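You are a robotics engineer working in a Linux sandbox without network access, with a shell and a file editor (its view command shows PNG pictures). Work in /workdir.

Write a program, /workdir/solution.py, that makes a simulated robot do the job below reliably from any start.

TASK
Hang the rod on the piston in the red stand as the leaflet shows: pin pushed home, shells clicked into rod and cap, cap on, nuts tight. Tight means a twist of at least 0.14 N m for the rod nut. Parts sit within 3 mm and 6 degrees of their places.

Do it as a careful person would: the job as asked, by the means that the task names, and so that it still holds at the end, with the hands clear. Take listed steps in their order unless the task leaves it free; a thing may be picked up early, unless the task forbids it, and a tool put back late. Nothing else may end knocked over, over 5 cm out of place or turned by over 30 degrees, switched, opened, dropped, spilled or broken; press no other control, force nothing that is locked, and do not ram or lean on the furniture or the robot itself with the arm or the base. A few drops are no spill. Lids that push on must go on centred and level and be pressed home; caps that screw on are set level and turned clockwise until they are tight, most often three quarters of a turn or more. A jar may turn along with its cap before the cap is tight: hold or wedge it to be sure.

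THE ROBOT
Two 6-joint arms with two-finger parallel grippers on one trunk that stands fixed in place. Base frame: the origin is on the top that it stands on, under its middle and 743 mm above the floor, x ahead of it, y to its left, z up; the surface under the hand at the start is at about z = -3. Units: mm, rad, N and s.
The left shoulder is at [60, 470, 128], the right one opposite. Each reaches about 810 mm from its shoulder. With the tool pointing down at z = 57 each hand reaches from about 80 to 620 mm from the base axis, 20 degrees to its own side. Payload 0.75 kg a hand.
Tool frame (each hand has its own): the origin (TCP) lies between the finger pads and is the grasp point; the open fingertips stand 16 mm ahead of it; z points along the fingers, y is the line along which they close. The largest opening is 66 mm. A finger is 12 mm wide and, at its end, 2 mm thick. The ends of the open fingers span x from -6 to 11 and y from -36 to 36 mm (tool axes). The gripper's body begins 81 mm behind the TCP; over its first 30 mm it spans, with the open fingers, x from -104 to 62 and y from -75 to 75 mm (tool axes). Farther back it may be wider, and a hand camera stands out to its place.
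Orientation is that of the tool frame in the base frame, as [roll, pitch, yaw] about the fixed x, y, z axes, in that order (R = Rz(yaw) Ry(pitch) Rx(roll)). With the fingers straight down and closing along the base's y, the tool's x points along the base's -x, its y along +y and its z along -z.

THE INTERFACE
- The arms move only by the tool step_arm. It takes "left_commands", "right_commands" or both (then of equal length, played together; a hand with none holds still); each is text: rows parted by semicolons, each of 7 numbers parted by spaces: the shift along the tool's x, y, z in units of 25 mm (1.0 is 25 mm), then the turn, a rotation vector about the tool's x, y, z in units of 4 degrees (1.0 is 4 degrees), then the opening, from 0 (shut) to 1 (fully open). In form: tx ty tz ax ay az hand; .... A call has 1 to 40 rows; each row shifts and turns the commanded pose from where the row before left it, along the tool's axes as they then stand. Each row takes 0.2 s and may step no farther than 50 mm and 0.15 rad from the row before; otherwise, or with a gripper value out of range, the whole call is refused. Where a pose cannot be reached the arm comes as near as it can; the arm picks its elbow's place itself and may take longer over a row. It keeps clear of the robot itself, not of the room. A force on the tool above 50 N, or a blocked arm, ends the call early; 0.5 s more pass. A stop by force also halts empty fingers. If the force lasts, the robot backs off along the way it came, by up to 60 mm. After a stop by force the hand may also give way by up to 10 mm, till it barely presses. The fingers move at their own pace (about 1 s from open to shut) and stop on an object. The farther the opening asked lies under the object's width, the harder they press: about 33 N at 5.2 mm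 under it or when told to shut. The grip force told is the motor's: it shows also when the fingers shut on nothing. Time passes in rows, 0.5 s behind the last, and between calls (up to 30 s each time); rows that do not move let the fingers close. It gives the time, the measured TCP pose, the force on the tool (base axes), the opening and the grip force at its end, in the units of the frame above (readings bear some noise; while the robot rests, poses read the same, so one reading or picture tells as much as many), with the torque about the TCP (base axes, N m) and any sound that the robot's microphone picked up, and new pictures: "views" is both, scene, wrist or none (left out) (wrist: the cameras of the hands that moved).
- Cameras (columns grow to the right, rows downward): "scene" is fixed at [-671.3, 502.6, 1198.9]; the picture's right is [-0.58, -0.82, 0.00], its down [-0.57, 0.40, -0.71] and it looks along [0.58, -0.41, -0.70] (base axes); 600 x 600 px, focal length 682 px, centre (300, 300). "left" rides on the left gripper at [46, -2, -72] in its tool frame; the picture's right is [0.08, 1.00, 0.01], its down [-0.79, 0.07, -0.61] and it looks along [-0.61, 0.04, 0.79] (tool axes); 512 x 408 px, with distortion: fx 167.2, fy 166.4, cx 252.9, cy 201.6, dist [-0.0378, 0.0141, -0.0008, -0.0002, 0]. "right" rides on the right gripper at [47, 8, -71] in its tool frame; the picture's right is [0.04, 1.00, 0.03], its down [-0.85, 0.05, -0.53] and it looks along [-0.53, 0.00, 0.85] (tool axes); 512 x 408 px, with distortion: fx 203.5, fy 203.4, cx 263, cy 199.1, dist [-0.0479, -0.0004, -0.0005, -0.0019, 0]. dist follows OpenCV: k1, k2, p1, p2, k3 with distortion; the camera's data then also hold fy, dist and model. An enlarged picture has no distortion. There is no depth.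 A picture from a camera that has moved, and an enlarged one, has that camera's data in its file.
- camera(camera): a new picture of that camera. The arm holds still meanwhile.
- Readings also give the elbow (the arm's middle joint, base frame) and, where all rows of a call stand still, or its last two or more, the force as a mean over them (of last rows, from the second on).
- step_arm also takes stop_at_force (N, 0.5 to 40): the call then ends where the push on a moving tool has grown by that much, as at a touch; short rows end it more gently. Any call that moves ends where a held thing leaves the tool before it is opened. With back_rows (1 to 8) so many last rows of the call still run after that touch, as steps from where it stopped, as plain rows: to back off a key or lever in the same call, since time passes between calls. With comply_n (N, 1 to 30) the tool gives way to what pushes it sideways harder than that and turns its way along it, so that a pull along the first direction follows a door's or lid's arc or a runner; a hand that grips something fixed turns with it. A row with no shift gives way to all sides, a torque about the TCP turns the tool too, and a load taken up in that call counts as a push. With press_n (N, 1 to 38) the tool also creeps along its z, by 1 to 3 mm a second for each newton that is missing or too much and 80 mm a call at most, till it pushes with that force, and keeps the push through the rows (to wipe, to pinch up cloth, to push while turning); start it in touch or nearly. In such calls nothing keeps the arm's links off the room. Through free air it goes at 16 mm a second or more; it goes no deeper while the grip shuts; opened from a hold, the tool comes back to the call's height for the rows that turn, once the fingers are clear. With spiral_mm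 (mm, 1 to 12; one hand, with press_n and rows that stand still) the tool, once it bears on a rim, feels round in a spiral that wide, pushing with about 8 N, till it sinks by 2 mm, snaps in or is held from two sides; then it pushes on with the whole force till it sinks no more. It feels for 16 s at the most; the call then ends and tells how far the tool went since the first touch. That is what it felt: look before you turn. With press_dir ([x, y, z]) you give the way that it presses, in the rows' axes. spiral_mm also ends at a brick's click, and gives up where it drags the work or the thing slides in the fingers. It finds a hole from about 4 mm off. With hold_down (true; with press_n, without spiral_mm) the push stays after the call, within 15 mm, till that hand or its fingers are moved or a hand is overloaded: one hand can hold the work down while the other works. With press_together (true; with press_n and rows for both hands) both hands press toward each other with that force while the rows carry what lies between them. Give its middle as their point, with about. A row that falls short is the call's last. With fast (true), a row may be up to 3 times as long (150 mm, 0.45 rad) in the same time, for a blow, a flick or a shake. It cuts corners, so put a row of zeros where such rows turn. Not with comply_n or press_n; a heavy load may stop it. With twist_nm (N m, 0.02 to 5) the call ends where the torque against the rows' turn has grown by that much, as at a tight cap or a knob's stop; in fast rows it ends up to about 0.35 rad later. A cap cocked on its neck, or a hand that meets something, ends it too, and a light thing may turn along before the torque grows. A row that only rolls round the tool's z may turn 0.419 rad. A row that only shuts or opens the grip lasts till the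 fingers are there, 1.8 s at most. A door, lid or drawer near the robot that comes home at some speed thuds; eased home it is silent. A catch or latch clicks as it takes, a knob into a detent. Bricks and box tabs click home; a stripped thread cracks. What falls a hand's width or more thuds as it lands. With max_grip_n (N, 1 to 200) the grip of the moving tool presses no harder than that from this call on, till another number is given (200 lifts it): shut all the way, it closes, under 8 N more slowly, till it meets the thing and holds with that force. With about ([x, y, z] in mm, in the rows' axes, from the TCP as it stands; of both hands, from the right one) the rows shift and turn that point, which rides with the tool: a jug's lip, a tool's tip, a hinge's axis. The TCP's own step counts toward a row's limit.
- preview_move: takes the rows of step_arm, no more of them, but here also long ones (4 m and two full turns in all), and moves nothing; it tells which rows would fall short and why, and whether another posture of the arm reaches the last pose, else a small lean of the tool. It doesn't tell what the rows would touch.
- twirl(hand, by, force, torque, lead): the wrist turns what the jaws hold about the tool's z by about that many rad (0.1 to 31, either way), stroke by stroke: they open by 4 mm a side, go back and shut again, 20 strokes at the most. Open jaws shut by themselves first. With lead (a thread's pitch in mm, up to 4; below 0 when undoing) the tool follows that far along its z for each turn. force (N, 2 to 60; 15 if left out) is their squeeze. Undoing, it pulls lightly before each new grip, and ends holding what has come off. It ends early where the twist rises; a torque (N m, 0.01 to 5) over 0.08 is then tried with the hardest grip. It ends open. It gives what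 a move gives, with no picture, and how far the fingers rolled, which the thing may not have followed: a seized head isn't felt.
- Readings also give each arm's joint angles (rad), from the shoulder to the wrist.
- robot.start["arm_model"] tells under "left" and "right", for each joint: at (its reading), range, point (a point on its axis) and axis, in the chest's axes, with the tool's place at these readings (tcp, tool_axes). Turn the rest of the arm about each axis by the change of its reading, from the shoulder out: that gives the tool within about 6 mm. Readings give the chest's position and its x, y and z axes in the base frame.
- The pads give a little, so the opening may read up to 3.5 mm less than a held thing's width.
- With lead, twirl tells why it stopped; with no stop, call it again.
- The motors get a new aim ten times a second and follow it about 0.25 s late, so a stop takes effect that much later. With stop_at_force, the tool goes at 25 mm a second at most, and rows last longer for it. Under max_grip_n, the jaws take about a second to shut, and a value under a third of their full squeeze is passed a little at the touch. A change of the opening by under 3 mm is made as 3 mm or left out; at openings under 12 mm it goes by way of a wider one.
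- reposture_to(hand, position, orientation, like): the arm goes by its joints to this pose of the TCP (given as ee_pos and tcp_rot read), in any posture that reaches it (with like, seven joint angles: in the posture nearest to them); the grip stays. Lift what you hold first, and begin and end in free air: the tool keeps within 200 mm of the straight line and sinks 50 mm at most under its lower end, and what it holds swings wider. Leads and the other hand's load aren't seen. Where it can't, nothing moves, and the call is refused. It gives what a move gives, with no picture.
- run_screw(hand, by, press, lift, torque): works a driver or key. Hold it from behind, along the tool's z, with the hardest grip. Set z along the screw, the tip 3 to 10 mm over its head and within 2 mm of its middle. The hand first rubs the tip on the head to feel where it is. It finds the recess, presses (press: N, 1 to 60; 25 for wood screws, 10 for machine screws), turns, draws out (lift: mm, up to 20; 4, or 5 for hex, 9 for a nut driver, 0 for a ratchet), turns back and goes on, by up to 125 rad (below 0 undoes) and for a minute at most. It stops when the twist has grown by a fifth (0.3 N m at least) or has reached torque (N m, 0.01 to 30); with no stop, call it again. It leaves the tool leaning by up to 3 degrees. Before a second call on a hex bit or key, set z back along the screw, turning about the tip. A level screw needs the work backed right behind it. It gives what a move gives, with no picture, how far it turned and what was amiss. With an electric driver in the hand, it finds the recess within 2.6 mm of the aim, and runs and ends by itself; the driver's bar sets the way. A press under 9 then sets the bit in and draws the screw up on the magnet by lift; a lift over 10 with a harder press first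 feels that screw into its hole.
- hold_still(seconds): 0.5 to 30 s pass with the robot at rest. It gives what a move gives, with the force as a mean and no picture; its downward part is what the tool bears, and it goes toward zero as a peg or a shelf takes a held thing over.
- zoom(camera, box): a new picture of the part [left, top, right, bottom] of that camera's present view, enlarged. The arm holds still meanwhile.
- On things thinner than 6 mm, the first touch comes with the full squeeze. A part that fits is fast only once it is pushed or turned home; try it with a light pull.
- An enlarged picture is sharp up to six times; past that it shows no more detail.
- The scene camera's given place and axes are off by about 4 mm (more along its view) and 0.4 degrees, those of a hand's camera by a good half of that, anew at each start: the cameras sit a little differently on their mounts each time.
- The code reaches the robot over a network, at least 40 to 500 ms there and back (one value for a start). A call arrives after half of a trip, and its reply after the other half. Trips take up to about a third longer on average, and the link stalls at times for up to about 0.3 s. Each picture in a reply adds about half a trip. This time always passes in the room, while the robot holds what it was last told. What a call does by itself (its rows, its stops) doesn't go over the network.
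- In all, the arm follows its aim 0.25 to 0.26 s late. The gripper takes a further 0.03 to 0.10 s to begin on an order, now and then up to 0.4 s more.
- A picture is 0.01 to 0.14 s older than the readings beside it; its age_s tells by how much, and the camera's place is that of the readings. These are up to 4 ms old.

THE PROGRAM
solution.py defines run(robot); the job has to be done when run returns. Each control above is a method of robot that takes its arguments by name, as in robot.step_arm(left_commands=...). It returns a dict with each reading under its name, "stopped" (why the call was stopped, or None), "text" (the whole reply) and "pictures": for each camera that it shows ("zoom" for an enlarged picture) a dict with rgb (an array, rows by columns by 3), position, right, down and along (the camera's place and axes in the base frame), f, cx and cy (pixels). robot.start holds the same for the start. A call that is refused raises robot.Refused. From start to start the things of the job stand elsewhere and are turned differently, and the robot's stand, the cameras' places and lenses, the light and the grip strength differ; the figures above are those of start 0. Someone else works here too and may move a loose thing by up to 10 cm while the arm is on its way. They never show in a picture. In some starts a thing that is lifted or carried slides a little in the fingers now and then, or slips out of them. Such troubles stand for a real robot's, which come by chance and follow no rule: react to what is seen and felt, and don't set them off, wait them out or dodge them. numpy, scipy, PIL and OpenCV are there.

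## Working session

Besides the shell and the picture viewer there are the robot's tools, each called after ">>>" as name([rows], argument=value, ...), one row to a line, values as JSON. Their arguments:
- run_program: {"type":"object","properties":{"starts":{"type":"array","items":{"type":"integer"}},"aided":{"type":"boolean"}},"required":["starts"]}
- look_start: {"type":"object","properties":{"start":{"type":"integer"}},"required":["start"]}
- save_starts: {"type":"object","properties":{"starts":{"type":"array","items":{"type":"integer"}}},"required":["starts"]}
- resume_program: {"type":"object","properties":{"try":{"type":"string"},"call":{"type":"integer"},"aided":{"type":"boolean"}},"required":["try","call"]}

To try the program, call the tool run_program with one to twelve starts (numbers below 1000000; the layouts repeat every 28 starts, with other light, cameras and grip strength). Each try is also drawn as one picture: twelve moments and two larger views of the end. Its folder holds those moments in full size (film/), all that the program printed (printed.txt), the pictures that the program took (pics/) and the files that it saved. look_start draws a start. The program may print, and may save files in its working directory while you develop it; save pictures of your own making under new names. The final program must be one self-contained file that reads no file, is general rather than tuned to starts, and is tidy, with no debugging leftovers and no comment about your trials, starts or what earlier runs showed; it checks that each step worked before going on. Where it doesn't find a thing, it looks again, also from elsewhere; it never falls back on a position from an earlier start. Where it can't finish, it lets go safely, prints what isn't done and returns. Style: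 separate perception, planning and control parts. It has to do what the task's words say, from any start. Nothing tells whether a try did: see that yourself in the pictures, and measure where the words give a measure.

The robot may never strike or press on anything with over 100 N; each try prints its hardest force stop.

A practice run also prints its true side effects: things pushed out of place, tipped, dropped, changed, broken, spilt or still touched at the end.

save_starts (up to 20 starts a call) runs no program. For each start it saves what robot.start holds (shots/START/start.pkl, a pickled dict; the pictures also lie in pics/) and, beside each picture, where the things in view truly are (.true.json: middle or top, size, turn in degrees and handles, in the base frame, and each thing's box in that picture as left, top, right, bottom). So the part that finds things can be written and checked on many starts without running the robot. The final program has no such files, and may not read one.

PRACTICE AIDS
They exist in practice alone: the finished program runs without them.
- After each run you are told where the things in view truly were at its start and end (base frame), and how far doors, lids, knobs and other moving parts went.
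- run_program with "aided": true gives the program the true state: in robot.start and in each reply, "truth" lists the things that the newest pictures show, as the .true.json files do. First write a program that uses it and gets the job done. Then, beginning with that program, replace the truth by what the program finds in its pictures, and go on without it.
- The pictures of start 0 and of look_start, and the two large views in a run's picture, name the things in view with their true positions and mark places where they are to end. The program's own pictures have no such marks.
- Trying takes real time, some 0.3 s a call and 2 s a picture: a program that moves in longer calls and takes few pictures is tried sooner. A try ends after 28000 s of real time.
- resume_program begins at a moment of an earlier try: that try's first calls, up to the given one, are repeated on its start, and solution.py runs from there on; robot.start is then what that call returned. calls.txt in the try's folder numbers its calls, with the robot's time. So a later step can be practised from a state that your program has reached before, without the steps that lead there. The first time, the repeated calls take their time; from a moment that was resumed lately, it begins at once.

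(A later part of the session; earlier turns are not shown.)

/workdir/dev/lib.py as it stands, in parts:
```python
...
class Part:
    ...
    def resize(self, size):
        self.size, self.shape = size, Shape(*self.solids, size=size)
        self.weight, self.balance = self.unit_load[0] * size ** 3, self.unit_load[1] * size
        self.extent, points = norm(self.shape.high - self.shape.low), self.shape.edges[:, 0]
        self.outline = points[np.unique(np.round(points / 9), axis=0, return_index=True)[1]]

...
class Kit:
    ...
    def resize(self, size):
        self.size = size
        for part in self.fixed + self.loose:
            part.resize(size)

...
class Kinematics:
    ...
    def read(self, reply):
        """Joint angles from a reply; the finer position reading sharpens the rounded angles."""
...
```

View /workdir/runs/055_start232/film.png

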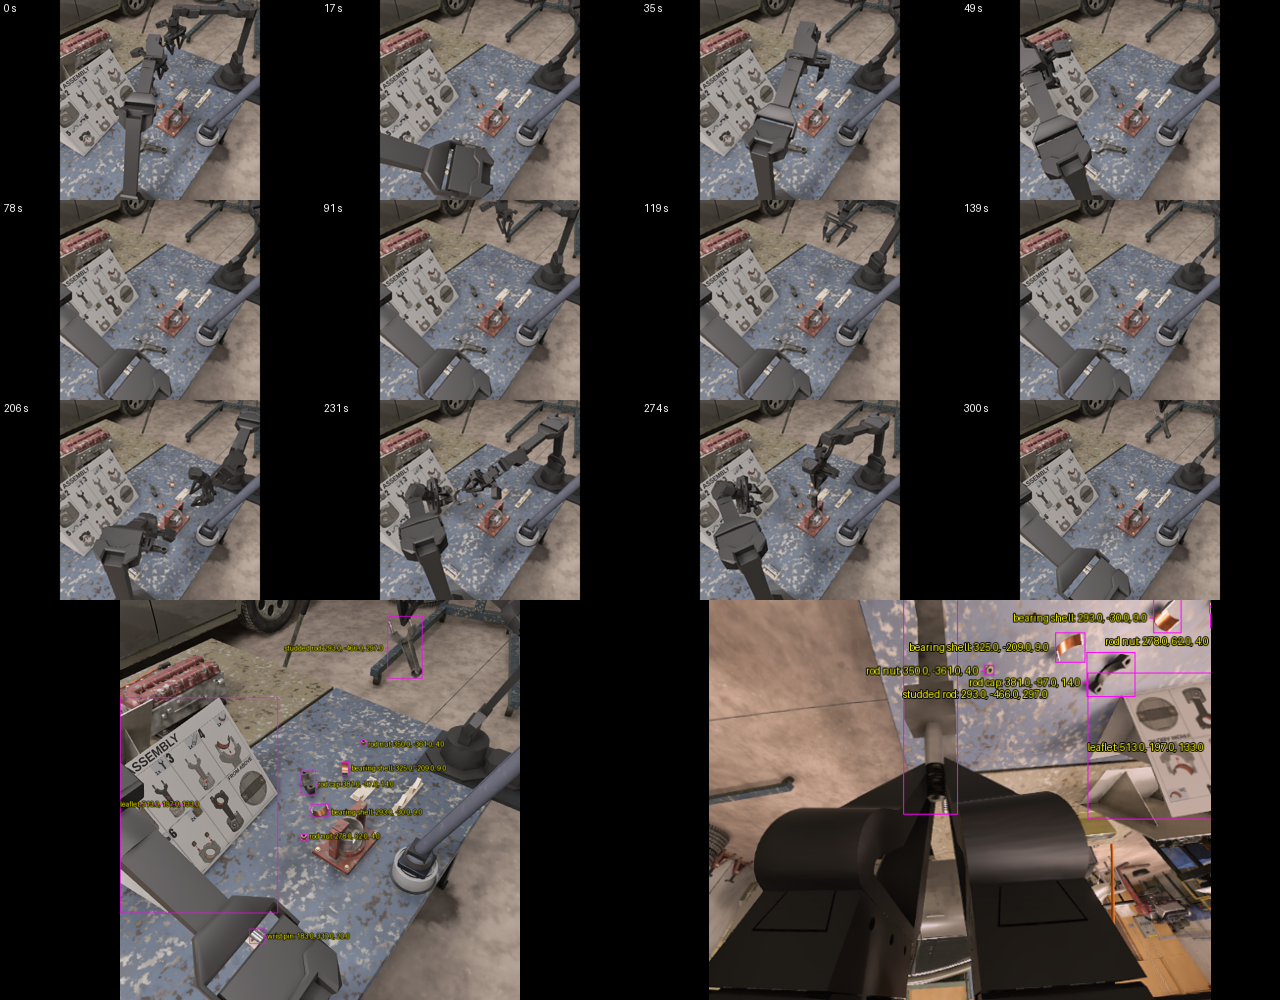

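View /workdir/runs/055_start236/film.png

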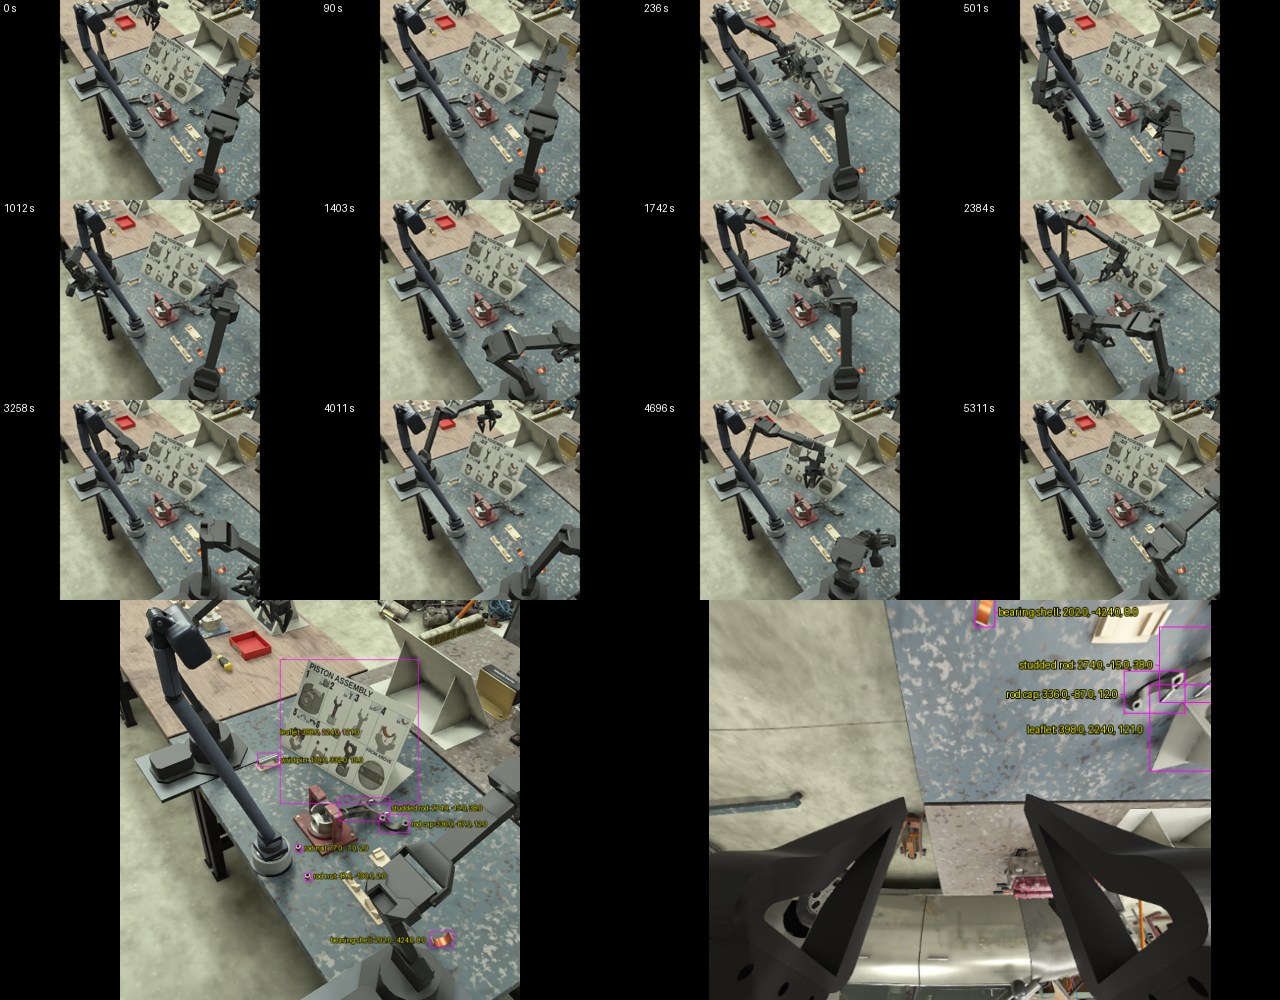

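```bash
cd /workdir; grep -H "held thing left" runs/0[34]*/out.txt | sed -E 's/runs\/([0-9a-z_]+)\/out.txt:/\1 /; s/ERROR Failed..the (left|right) arm stopped: stopped in row ([0-9]+).*measured one..? ?/\1 row \2 /; s/:[0-9]+//g; s/check < send < //' | cut -c1-150 | head -60; ls -d runs/0[34]*/out.txt | wc -l
```

```text
030_start15 [81 207s c75]   >> step_arm stopped in row 6 (left hand): the held thing left the tool; the commanded pose is now the measured one
030_start15 [81 207s c75] left row 6 follow < slide < pick < acquire < fetch < present < hang_rod < attempt
030_start15 [360 633s c105]   >> step_arm stopped in row 9 (right hand): the held thing left the tool; the commanded pose is now the measured one
030_start15 [360 633s c105] right row 9 follow < slide < pick < acquire < fetch < present < fit_shell < <lambda> < attempt
030_start28 [82 200s c74]   >> step_arm stopped in row 7 (left hand): the held thing left the tool; the commanded pose is now the measured one
030_start28 [82 200s c74] left row 7 follow < slide < pick < acquire < fetch < present < hang_rod < attempt
030_start28 [627 990s c117]   >> step_arm stopped in row 15 (right hand): the held thing left the tool; the commanded pose is now the measured one
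030_start28 [627 990s c117] right row 15 follow < traverse < travel < acquire < fetch < present < fit_shell < <lambda> < attempt
033_start29 [543 824s c126]   >> step_arm stopped in row 5 (left hand): the held thing left the tool; the commanded pose is now the measured one
033_start29 [543 824s c126] left row 5 follow < slide < hover < fit_shell < <lambda> < attempt
033_start30 [320 561s c113]   >> step_arm stopped in row 1 (right hand): the held thing left the tool; the commanded pose is now the measured one
033_start30 [320 561s c113] right row 1 follow < settle < hover < fit_shell < <lambda> < attempt
033_start35 [82 201s c89]   >> step_arm stopped in row 10 (left hand): the held thing left the tool; the commanded pose is now the measured one
033_start35 [82 201s c89] left row 10 follow < slide < pick < acquire < fetch < present < hang_rod < attempt
033_start35 [405 641s c125]   >> step_arm stopped in row 6 (right hand): the held thing left the tool; the commanded pose is now the measured one
033_start35 [405 641s c125] right row 6 follow < slide < pick < acquire < fetch < present < fit_shell < <lambda> < attempt
033_start4 [276 617s c103]   >> step_arm heard: thud | stopped in row 34 (right hand): the held thing left the tool; the commanded pose is now the mea
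033_start4 [276 617s c103] right row 34 follow < traverse < travel < acquire < fetch < present < fit_shell < <lambda> < attempt
033_start4 [388 859s c125]   >> step_arm stopped in row 27 (left hand): the held thing left the tool; the commanded pose is now the measured one
033_start4 [388 859s c125] left row 27 follow < traverse < travel < acquire < fetch < present < fit_shell < <lambda> < attempt
034_start72 [460 733s c117]   >> step_arm heard: thud | stopped in row 36 (right hand): the held thing left the tool; the commanded pose is now the me
034_start72 [460 733s c117] right row 36 follow < traverse < travel < hand_over < acquire < fetch < present < put_cap < attempt
037_start68 [420 705s c156]   >> step_arm heard: thud | stopped in row 24 (right hand): the held thing left the tool; the commanded pose is now the me
037_start68 [420 705s c156] right row 24 follow < traverse < travel < hand_over < acquire < fetch < present < put_cap < attempt
037_start72 [343 595s c146]   >> step_arm stopped in row 9 (right hand): the held thing left the tool; the commanded pose is now the measured one
037_start72 [343 595s c146] right row 9 follow < traverse < travel < acquire < fetch < present < lay_shell < fit_shell < <lambda> < attempt
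037_start72 [456 779s c168]   >> step_arm stopped in row 6 (right hand): the held thing left the tool; the commanded pose is now the measured one
037_start72 [456 779s c168] right row 6 follow < slide < pick < acquire < fetch < present < lay_shell < fit_shell < <lambda> < attempt
037_start79 [371 620s c147]   >> step_arm stopped in row 8 (right hand): the held thing left the tool; the commanded pose is now the measured one
037_start79 [371 620s c147] right row 8 follow < traverse < travel < acquire < fetch < present < lay_shell < fit_shell < <lambda> < attempt
037_start80 [1013 2072s c225]   >> step_arm stopped in row 8 (left hand): the held thing left the tool; the commanded pose is now the measured one
037_start80 [1013 2072s c225] left row 8 turn < stroke < tighten < tighten_nut < <lambda> < attempt
039_start37 [342 678s c174]   >> step_arm stops so far: 1, the hardest at 52 N | stopped in row 5 (left hand): the held thing left the tool; the comma
039_start37 [342 678s c174] left row 5 follow < traverse < travel < approach < turn_piston < attempt
039_start81 [83 222s c111]   >> step_arm stopped in row 9 (left hand): the held thing left the tool; the commanded pose is now the measured one
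039_start81 [83 222s c111] left row 9 follow < slide < pick < acquire < fetch < present < hang_rod < attempt
042_start104 [1605 3075s c564]   >> step_arm heard: thud | stopped in row 6 (right hand): the held thing left the tool; the commanded pose is now the 
042_start104 [1605 3075s c564] right row 6 follow < traverse < travel < acquire < fetch < present < hang_rod < attempt
042_start104 [1980 3683s c612]   >> step_arm stopped in row 10 (right hand): the held thing left the tool; the commanded pose is now the measured one
042_start104 [1980 3683s c612] right row 10 follow < slide < pick < acquire < fetch < present < put_cap < attempt
042_start87 [1247 3080s c689]   >> step_arm heard: thud | stopped in row 17 (left hand): the held thing left the tool; the commanded pose is now the m
042_start95 [331 518s c186]   >> step_arm heard: thud | stopped in row 30 (right hand): the held thing left the tool; the commanded pose is now the me
042_start95 [331 518s c186] right row 30 follow < traverse < travel < acquire < fetch < present < start_pin < attempt
044_start101 [1060 2131s c248]   >> step_arm stopped in row 2 (left hand): the held thing left the tool; the commanded pose is now the measured one
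044_start101 [1060 2131s c248] left row 2 turn < stroke < tighten < tighten_nut < <lambda> < attempt
044_start98 [272 547s c182]   >> step_arm heard: thud | stopped in row 24 (right hand): the held thing left the tool; the commanded pose is now the me
044_start98 [272 547s c182] right row 24 follow < traverse < travel < acquire < fetch < present < start_pin < attempt
046_start85 [1360 2039s c42]   >> step_arm stopped in row 8 (left hand): the held thing left the tool; the commanded pose is now the measured one
046_start85 [1360 2039s c42] left row 8 turn < stroke < tighten < tighten_nut < <lambda> < attempt
047_start111 [79 210s c102]   >> step_arm stopped in row 9 (left hand): the held thing left the tool; the commanded pose is now the measured one
047_start111 [79 210s c102] left row 9 follow < slide < pick < acquire < fetch < present < hang_rod < attempt
047_start111 [338 584s c128]   >> step_arm stopped in row 6 (right hand): the held thing left the tool; the commanded pose is now the measured one
047_start111 [338 584s c128] right row 6 follow < traverse < travel < acquire < fetch < present < lay_shell < fit_shell < <lambda> < attempt
048_start115 [196 379s c120]   >> step_arm stopped in row 10 (left hand): the held thing left the tool; the commanded pose is now the measured one
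048_start115 [196 379s c120] left row 10 follow < slide < pick < acquire < fetch < present < start_pin < attempt
048_start152 [188 381s c125]   >> step_arm stopped in row 7 (left hand): the held thing left the tool; the commanded pose is now the measured one
048_start152 [188 381s c125] left row 7 follow < slide < pick < acquire < fetch < present < start_pin < attempt
93
```

```bash
cd /workdir; ls runs/055_start236/pics | grep png | sed -n 40,75p | tr '\n' ' '; sed -n 84,112p runs/055_start236/calls.txt | tr '\n' ';'; echo; grep -h "grip rod" runs/04[4-8]*/out.txt | awk '{print $(NF-2),$NF}' | sort | uniq -c | sort -k3 -n | tr '\n' ';' | tr -s ' '; grep -h -m1 "align rod" runs/04[4-8]*/out.txt | cut -c1-130 | head -40
```

```text
092_zoom.png 093_zoom.png 095_zoom.png 096_zoom.png 097_zoom.png 1000_zoom.png 1003_right.png 1004_zoom.png 1006_right.png 1007_zoom.png 1009_zoom.png 1011_right.png 1012_zoom.png 1014_right.png 1015_zoom.png 1017_right.png 1018_zoom.png 1020_left.png 1021_zoom.png 1022_zoom.png 1024_left.png 1025_zoom.png 1027_left.png 1028_zoom.png 1031_left.png 1032_zoom.png 1034_left.png 1035_zoom.png 1036_zoom.png 1038_left.png 1039_zoom.png 1041_left.png 1042_zoom.png 1044_right.png 1045_zoom.png 1047_right.png 84 222.1 s step_arm;85 223.8 s step_arm;86 231.5 s step_arm;87 231.8 s camera;88 232.2 s camera;89 232.8 s zoom;90 233.1 s zoom;91 233.5 s zoom;92 235.6 s step_arm;93 235.9 s zoom;94 236.2 s zoom;95 236.5 s zoom;96 238.5 s step_arm;97 239.5 s step_arm;98 240.4 s step_arm;99 241.4 s step_arm;100 242.3 s step_arm;101 243.5 s step_arm;102 244.6 s step_arm;103 246.1 s step_arm;104 247.6 s step_arm;105 249.1 s step_arm;106 252.3 s step_arm;107 258.3 s step_arm;108 259.8 s step_arm;109 261.3 s step_arm;110 262.8 s step_arm;111 265.2 s step_arm;112 267.3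 s step_arm;
 2 left -0.50; 1 left -0.43; 1 left -0.40; 1 left -0.39; 1 left -0.37; 2 left -0.36; 2 left -0.31; 2 left -0.30; 1 left -0.27; 1 right -0.27; 1 left -0.26; 1 left -0.25; 1 left -0.22; 1 left -0.21; 1 right -0.21; 1 left -0.19; 1 right -0.19; 2 left -0.18; 2 right -0.18; 1 left -0.17; 1 left -0.16; 1 left -0.15; 4 right -0.15; 2 right -0.14; 4 left -0.14; 1 left -0.13; 1 left -0.12; 2 right -0.12; 1 right -0.11; 4 left -0.11; 1 left -0.10; 1 left -0.09; 2 right -0.09; 1 left -0.07; 1 right -0.07; 1 left -0.06; 2 left -0.05; 4 right -0.05; 1 right -0.03; 2 left -0.03; 1 left -0.02; 1 left -0.01; 2 right 0.00; 1 left 0.01; 1 right 0.01; 1 right 0.02; 2 left 0.02; 1 right 0.03; 1 right 0.04; 2 left 0.04; 2 left 0.05; 5 right 0.05; 4 right 0.06; 1 left 0.07; 1 left 0.08; 3 right 0.08; 1 left 0.10; 3 right 0.10; 2 right 0.11; 1 left 0.12; 1 right 0.12; 2 right 0.14; 1 left 0.15; 2 right 0.15;[108 270s c148] fit11 align rod sc 0.49 [182, 322, 314] [ 0.08 0.21 -2.31 -0.2 0.1 -0.17] sl [0.01 0.03 0.01]
[111 308s c150] fit11 align rod sc 0.57 [153, 329, 316] [ 0.06 -0.91 -0.46 -0.33 0.38 -0.03] sl [0.13 0.03 0.11]
[328 588s c211] fit53 align rod sc 0.51 [179, 232, 298] [ 0.07 0.03 -0.03 0.1 0.2 -0.13] sl [0.02 0.03 0.01]
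[116 269s c148] fit11 align rod sc 0.47 [162, 205, 291] [-0.13 0.01 -0.25 0.05 0.37 0.06] sl [0.03 0.11 0.09]
[112 256s c144] fit15 align rod sc 0.49 [166, 405, 268] [ 0.14 0.53 -0.35 0.08 -0.13 0.2 ] sl [0.07 0.03 0.1 ]
[113 268s c158] fit19 align rod sc 0.48 [195, 267, 339] [ 0.09 -0.23 -7.76 -0.14 -0.07 -0.27] sl [0.07 0.05 0.04]
[303 618s c201] fit51 align rod sc 0.42 [180, 359, 309] [ 0.1 0.59 -0.08 -0.18 -0.05 0.27] sl [0.03 0.08 0.07]
[110 252s c148] fit11 align rod sc 0.51 [154, 295, 281] [-0. 0.06 -0. -0.04 0.07 0.25] sl [0.03 0.12 0.08]
[119 311s c151] fit11 align rod sc 0.50 [163, 236, 303] [-0.08 0.28 -0.64 -0.01 0.07 -0.09] sl [0.06 0.09 0.05]
[118 303s c147] fit11 align rod sc 0.51 [173, 269, 285] [-0.02 -0.74 -1.34 0.03 0.24 -0.14] sl [0.05 0.01 0.07]
[110 288s c149] fit11 align rod sc 0.49 [156, 366, 272] [-0.27 -0.19 -0.01 -0.02 0.3 -0.01] sl [0.14 0.19 0.09]
[113 263s c153] fit11 align rod sc 0.51 [167, 226, 295] [ 0.02 -0.63 0.3 0.01 -0.29 -0.12] sl [0.1 0.09 0.04]
[111 266s c111] fit11 align rod sc 0.46 [196, 230, 244] [ 0.01 0.28 0.78 -0.01 -0.15 -0.04] sl [0.01 0.03 0.03]
[114 292s c119] fit11 align rod sc 0.49 [165, 240, 314] [ 0.15 -0.7 -0.73 0.1 0.05 -0.16] sl [0.06 0.09 0.13]
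[118 265s c113] fit11 align rod sc 0.45 [168, 297, 304] [-0.07 -0.31 0.03 0.25 0.05 0.12] sl [0.08 0.09 0.06]
[111 289s c114] fit11 align rod sc 0.46 [195, 438, 307] [-0.05 -0.24 0.35 -0.06 -0.03 -0.07] sl [0.09 0.09 0.01]
[110 266s c112] fit11 align rod sc 0.50 [170, 463, 333] [-0.31 -0.3 -0.38 0.44 -0.06 0.35] sl [0.06 0.06 0.05]
[112 293s c113] fit11 align rod sc 0.46 [199, 156, 253] [ 0.28 0.47 -0.35 -0.16 -0.06 0.02] sl [0.03 0.16 0.06]
[111 271s c117] fit19 align rod sc 0.43 [203, 466, 154] [ 0.13 -0.23 -0.75 -0.14 -0.64 -0.4 ] sl [0.01 0.04 0.04]
[113 266s c115] fit11 align rod sc 0.53 [171, 278, 291] [ 0.08 0.09 0.07 -0.03 -0.04 0.22] sl [0.04 0.06 0.03]
[151 334s c116] fit27 align rod sc 0.48 [177, 363] [-0.03 -0.3 0.38 0.2 0.24 0.25] sl [0.05 0.07]
[112 257s c104] fit19 align rod sc 0.48 [165, 477, 323] [ 0. 0.83 -0.53 -0.02 0.15 -0.11] sl [0.1 0.03 0.07]
[110 271s c110] fit11 align rod sc 0.53 [192, 283, 307] [-0.27 0.01 0.02 -0.03 0.22 -0. ] sl [0.07 0.11 0.09]
[107 259s c116] fit11 align rod sc 0.49 [163, 102, 293] [-0.2 -0.27 0.03 -0.05 -0.14 0.48] sl [0.07 0.1 0.09]
[111 269s c115] fit11 align rod sc 0.50 [170, 553, 241] [ 0.11 -0.44 -0.25 0.14 -0.04 -0.11] sl [0.13 0.15 0.04]
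[114 256s c115] fit11 align rod sc 0.49 [195, 260, 235] [-0.04 -0.17 -0.16 -0.08 -0.07 -0.1 ] sl [0.01 0.05 0.07]
[115 282s c116] fit11 align rod sc 0.54 [168, 354, 267] [ 0.01 0.29 -0.21 -0. 0.03 0.05] sl [0.08 0.19 0.07]
[112 303s c115] fit11 align rod sc 0.49 [184, 341, 239] [ 0.02 -0.45 -0.26 -0.25 0.06 -0.04] sl [0.02 0.07 0.11]
[111 275s c118] fit11 align rod sc 0.49 [196, 343, 317] [ 0.05 0.44 -0.79 -0.19 0.17 -0.16] sl [0.05 0.07 0.07]
[324 562s c156] fit53 align rod sc 0.43 [169, 261, 256] [-0.06 0.16 -0.1 -0.1 0.18 -0.02] sl [0.02 0.08 0.08]
[346 564s c170] fit61 align rod sc 0.46 [169, 225, 295] [ 0.18 -0.56 -0.03 -0.08 0.01 -0.21] sl [0.02 0.01 0.03]
[114 254s c117] fit11 align rod sc 0.50 [169, 454, 278] [-0.34 -0.3 0.28 0.06 0.07 0.41] sl [0.01 0.06 0.08]
[108 273s c120] fit11 align rod sc 0.48 [273, 351, 293] [-0.04 0.34 0.02 -0.03 -0.02 -0.15] sl [0.05 0.06 0.08]
[109 246s c109] fit11 align rod sc 0.52 [161, 208, 212] [ 0.06 -0.39 0.22 0.11 -0.18 0.3 ] sl [0.25 0.04 0.14]
[109 276s c120] fit19 align rod sc 0.49 [153, 253, 307] [-0.08 0.75 -1.98 0.8 -0.04 0.08] sl [0.07 0.01 0.01]
[116 296s c118] fit11 align rod sc 0.42 [160, 258, 307] [-0.02 -0.22 -0.14 -0.08 -0.03 -0.14] sl [0.01 0.07 0.12]
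```

```bash
cd /workdir; cat runs/055_start245/printed.txt | head -20; ls runs/055_start245/film; grep -v "step_arm$\|zoom$\|camera$" runs/055_start245/calls.txt | head; python3 - <<'EOF'
L=[l.split() for l in open('/workdir/runs/055_start245/calls.txt')]
t=[float(l[1]) for l in L]
print([(L[i][0],int(t[i]),int(t[i]-t[i-1])) for i in range(1,len(t)) if t[i]-t[i-1]>13][:60])
EOF
ls runs/055_start245/pics | grep -c png; cat runs/055_start245/pics/$(ls runs/055_start245/pics | grep zoom.json | sed -n 50p)
```

```text
Trouble: the shell is not where it should be.
Trouble: the cap is not where it should be.
Trouble: the shell is not where it should be.
Trouble: the shell was not found.
Trouble: the shell was not found.
Trouble: the shell was not found.
Trouble: the shell was not found.
Trouble: the shell was not found.
00_0s.png
01_94s.png
02_263s.png
03_508s.png
04_968s.png
05_1334s.png
06_1837s.png
07_2511s.png
08_3444s.png
09_4026s.png
10_4698s.png
11_5392s.png
200 359.0 s reposture_to
261 428.7 s reposture_to
750 1300.6 s reposture_to
756 1321.4 s reposture_to
844 1503.2 s reposture_to
881 1580.7 s reposture_to
1052 1936.2 s reposture_to
1057 1946.9 s reposture_to
1139 2133.8 s reposture_to
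1144 2140.9 s reposture_to
[('59', 168, 36), ('396', 648, 16), ('435', 742, 16), ('2237', 4420, 22)]
1348
{"position": [196.2, -207.3, 197.8], "right": [-0.0981, -0.9847, 0.1442], "down": [-0.5745, 0.1743, 0.7997], "along": [-0.8126, -0.0044, -0.5828], "f": 181.8, "cx": 272.3, "cy": 213.8, "age_s": 0.021}
```

View /workdir/runs/055_start245/film.png

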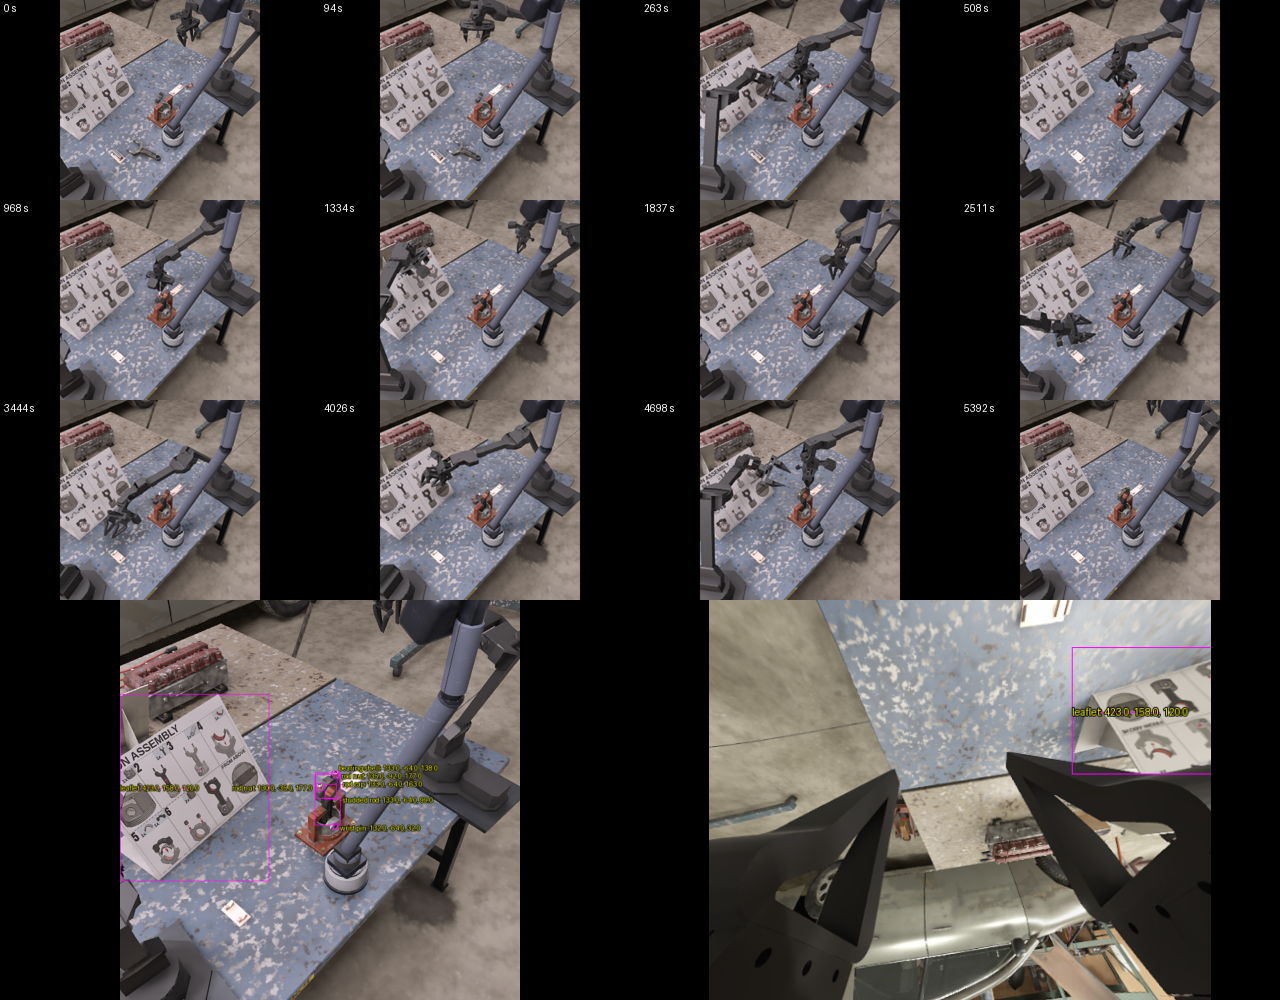

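```bash
cd /workdir; cat > dev/pics.py <<'EOF'
"""pics.py RUN t0 t1 [max]: montage of the zoom pictures taken between two times -> view/m.png"""
import sys,glob,cv2,numpy as np
r,t0,t1=sys.argv[1],float(sys.argv[2]),float(sys.argv[3]);mx=int(sys.argv[4]) if len(sys.argv)>4 else 20
L=[l.split() for l in open(f'/workdir/runs/{r}/calls.txt')];L=[l for l in L if l[3]=='zoom']
F=sorted(glob.glob(f'/workdir/runs/{r}/pics/*_zoom.png'),key=lambda f:int(f.split('/')[-1].split('_')[0]));print(len(L),len(F))
S=[(l,f) for l,f in zip(L,F) if t0<=float(l[1])<=t1];print(len(S),sorted({int(float(l[1])) for l,f in S}));ims=[]
for l,f in S[:mx]:
    im=cv2.resize(cv2.imread(f),(256,205),interpolation=cv2.INTER_AREA);cv2.putText(im,f'{l[0]} {l[1]}',(3,14),0,0.5,(0,255,255),1);ims.append(im)
ims+=[ims[0]*0]*(-len(ims)%5);cv2.imwrite('/workdir/view/m.png',np.vstack([np.hstack(ims[i:i+5]) for i in range(0,len(ims),5)]))
EOF
python3 dev/pics.py 055_start245 930 1100 25
```

```text
921 921
31 [950, 975, 986, 1001, 1007, 1019, 1024, 1025, 1026, 1060, 1070, 1078, 1087, 1092, 1095, 1096]
```

View /workdir/view/m.png

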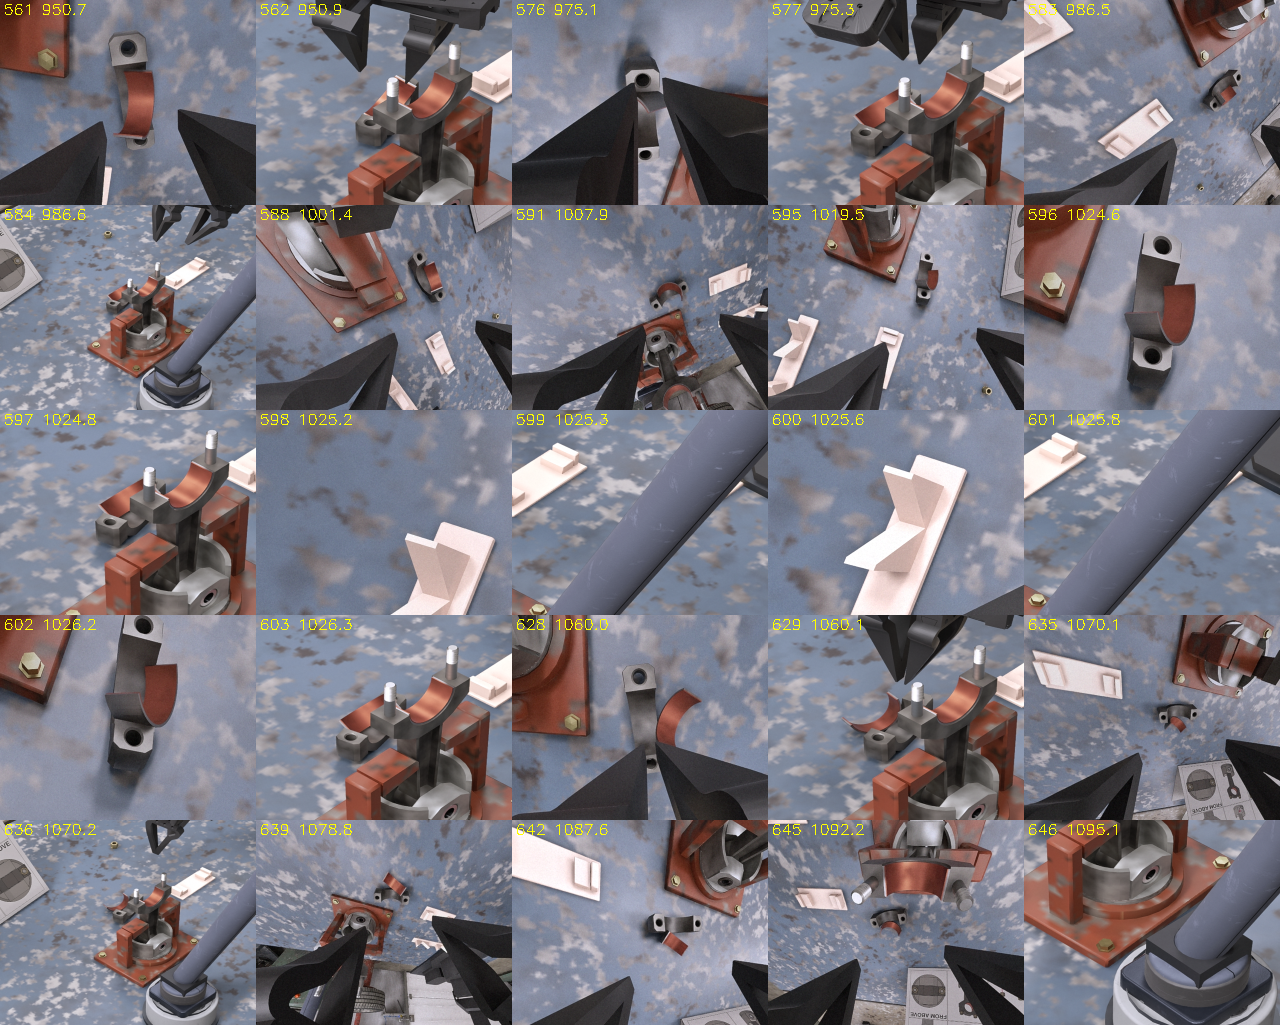

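```bash
cd /workdir; python3 dev/pics.py 055_start245 850 951 15; sed -n 528,630p runs/055_start245/calls.txt | awk '{printf "%s:%s%s ",$1,$2,($4=="step_arm"?"":substr($4,1,1))}'
```

```text
921 921
15 [873, 874, 875, 876, 899, 905, 906, 919, 950]
528:902.6 529:903.4 530:904.2 531:905.0 532:905.9 533:905.9z 534:906.1z 535:906.2z 536:907.4 537:908.3 538:909.3 539:910.3 540:911.3 541:912.3 542:913.4 543:914.8 544:916.2 545:919.2 546:919.3z 547:919.4z 548:919.6z 549:922.5 550:930.2 551:938.2 552:938.3c 553:941.6 554:942.4 555:943.2 556:944.0 557:944.8 558:946.8 559:948.2 560:950.6 561:950.7z 562:950.9z 563:953.4 564:960.8 565:960.9c 566:963.8 567:964.6 568:965.6 569:966.8 570:968.0 571:969.2 572:970.4 573:971.6 574:973.0 575:975.0 576:975.1z 577:975.3z 578:977.2 579:978.6 580:984.2 581:986.0 582:986.1c 583:986.5z 584:986.6z 585:995.5 586:1001.0 587:1001.0c 588:1001.4z 589:1007.4 590:1007.5c 591:1007.9z 592:1016.6 593:1018.8 594:1018.9c 595:1019.5z 596:1024.6z 597:1024.8z 598:1025.2z 599:1025.3z 600:1025.6z 601:1025.8z 602:1026.2z 603:1026.3z 604:1028.6 605:1032.2 606:1032.3c 607:1035.0 608:1036.0 609:1037.0 610:1038.0 611:1039.0 612:1040.2 613:1041.5 614:1042.7 615:1043.9 616:1045.1 617:1046.3 618:1047.5 619:1048.7 620:1049.9 621:1051.2 622:1052.4 623:1053.6 624:1054.8 625:1056.1 626:1057.5 627:1059.9 628:1060.0z 629:1060.1z 630:1061.9 
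```

View /workdir/view/m.png

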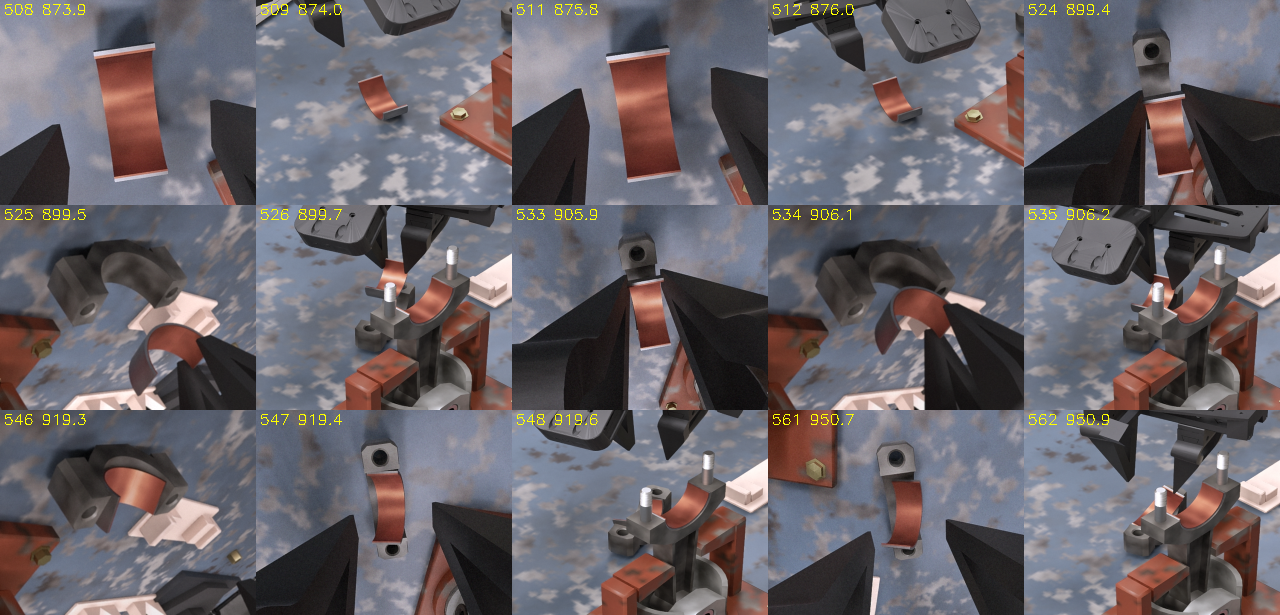

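```bash
cd /workdir; python3 - <<'EOF'
import glob,re,numpy as np
np.set_printoptions(precision=1,suppress=True,linewidth=200)
first={'rod':[],'cap':[]}
for f in sorted(glob.glob('/workdir/runs/03[6-9]*/out.txt')+glob.glob('/workdir/runs/04*/out.txt')):
    for b in first:
        R=[np.array(m.split(),float) for m in re.findall(r'inspect shell in %s \[(.*?)\]'%b,open(f).read())]
        if R: first[b].append(R[0])
        if len(R)>2 and abs(R[0][0])>1.7: print(f.split('/')[3],b,*[r for r in R[:4]])
for b,R in first.items(): R=np.array(R);print(b,len(R),R.std(0),np.abs(R).max(0),(abs(R[:,0])>1.8).sum(),(abs(R[:,3])>4).sum())
EOF
```

```text
044_start95 cap [-8.5 -0.   0.1 -3.4  0.2  0.2] [-0.5 -0.1 -0.  -3.7  0.1 -0. ] [-0.  -0.1 -0.1 -1.6  0.1  0. ]
rod 51 [  0.2   0.1   5.1   0.2   0.2 123.2] [  0.5   0.2 136.1   0.7   0.7 180. ] 0 0
cap 51 [  1.2   0.1   0.3   0.9   0.8 119.9] [  8.5   0.4   2.    3.4   3.  180. ] 1 0
```

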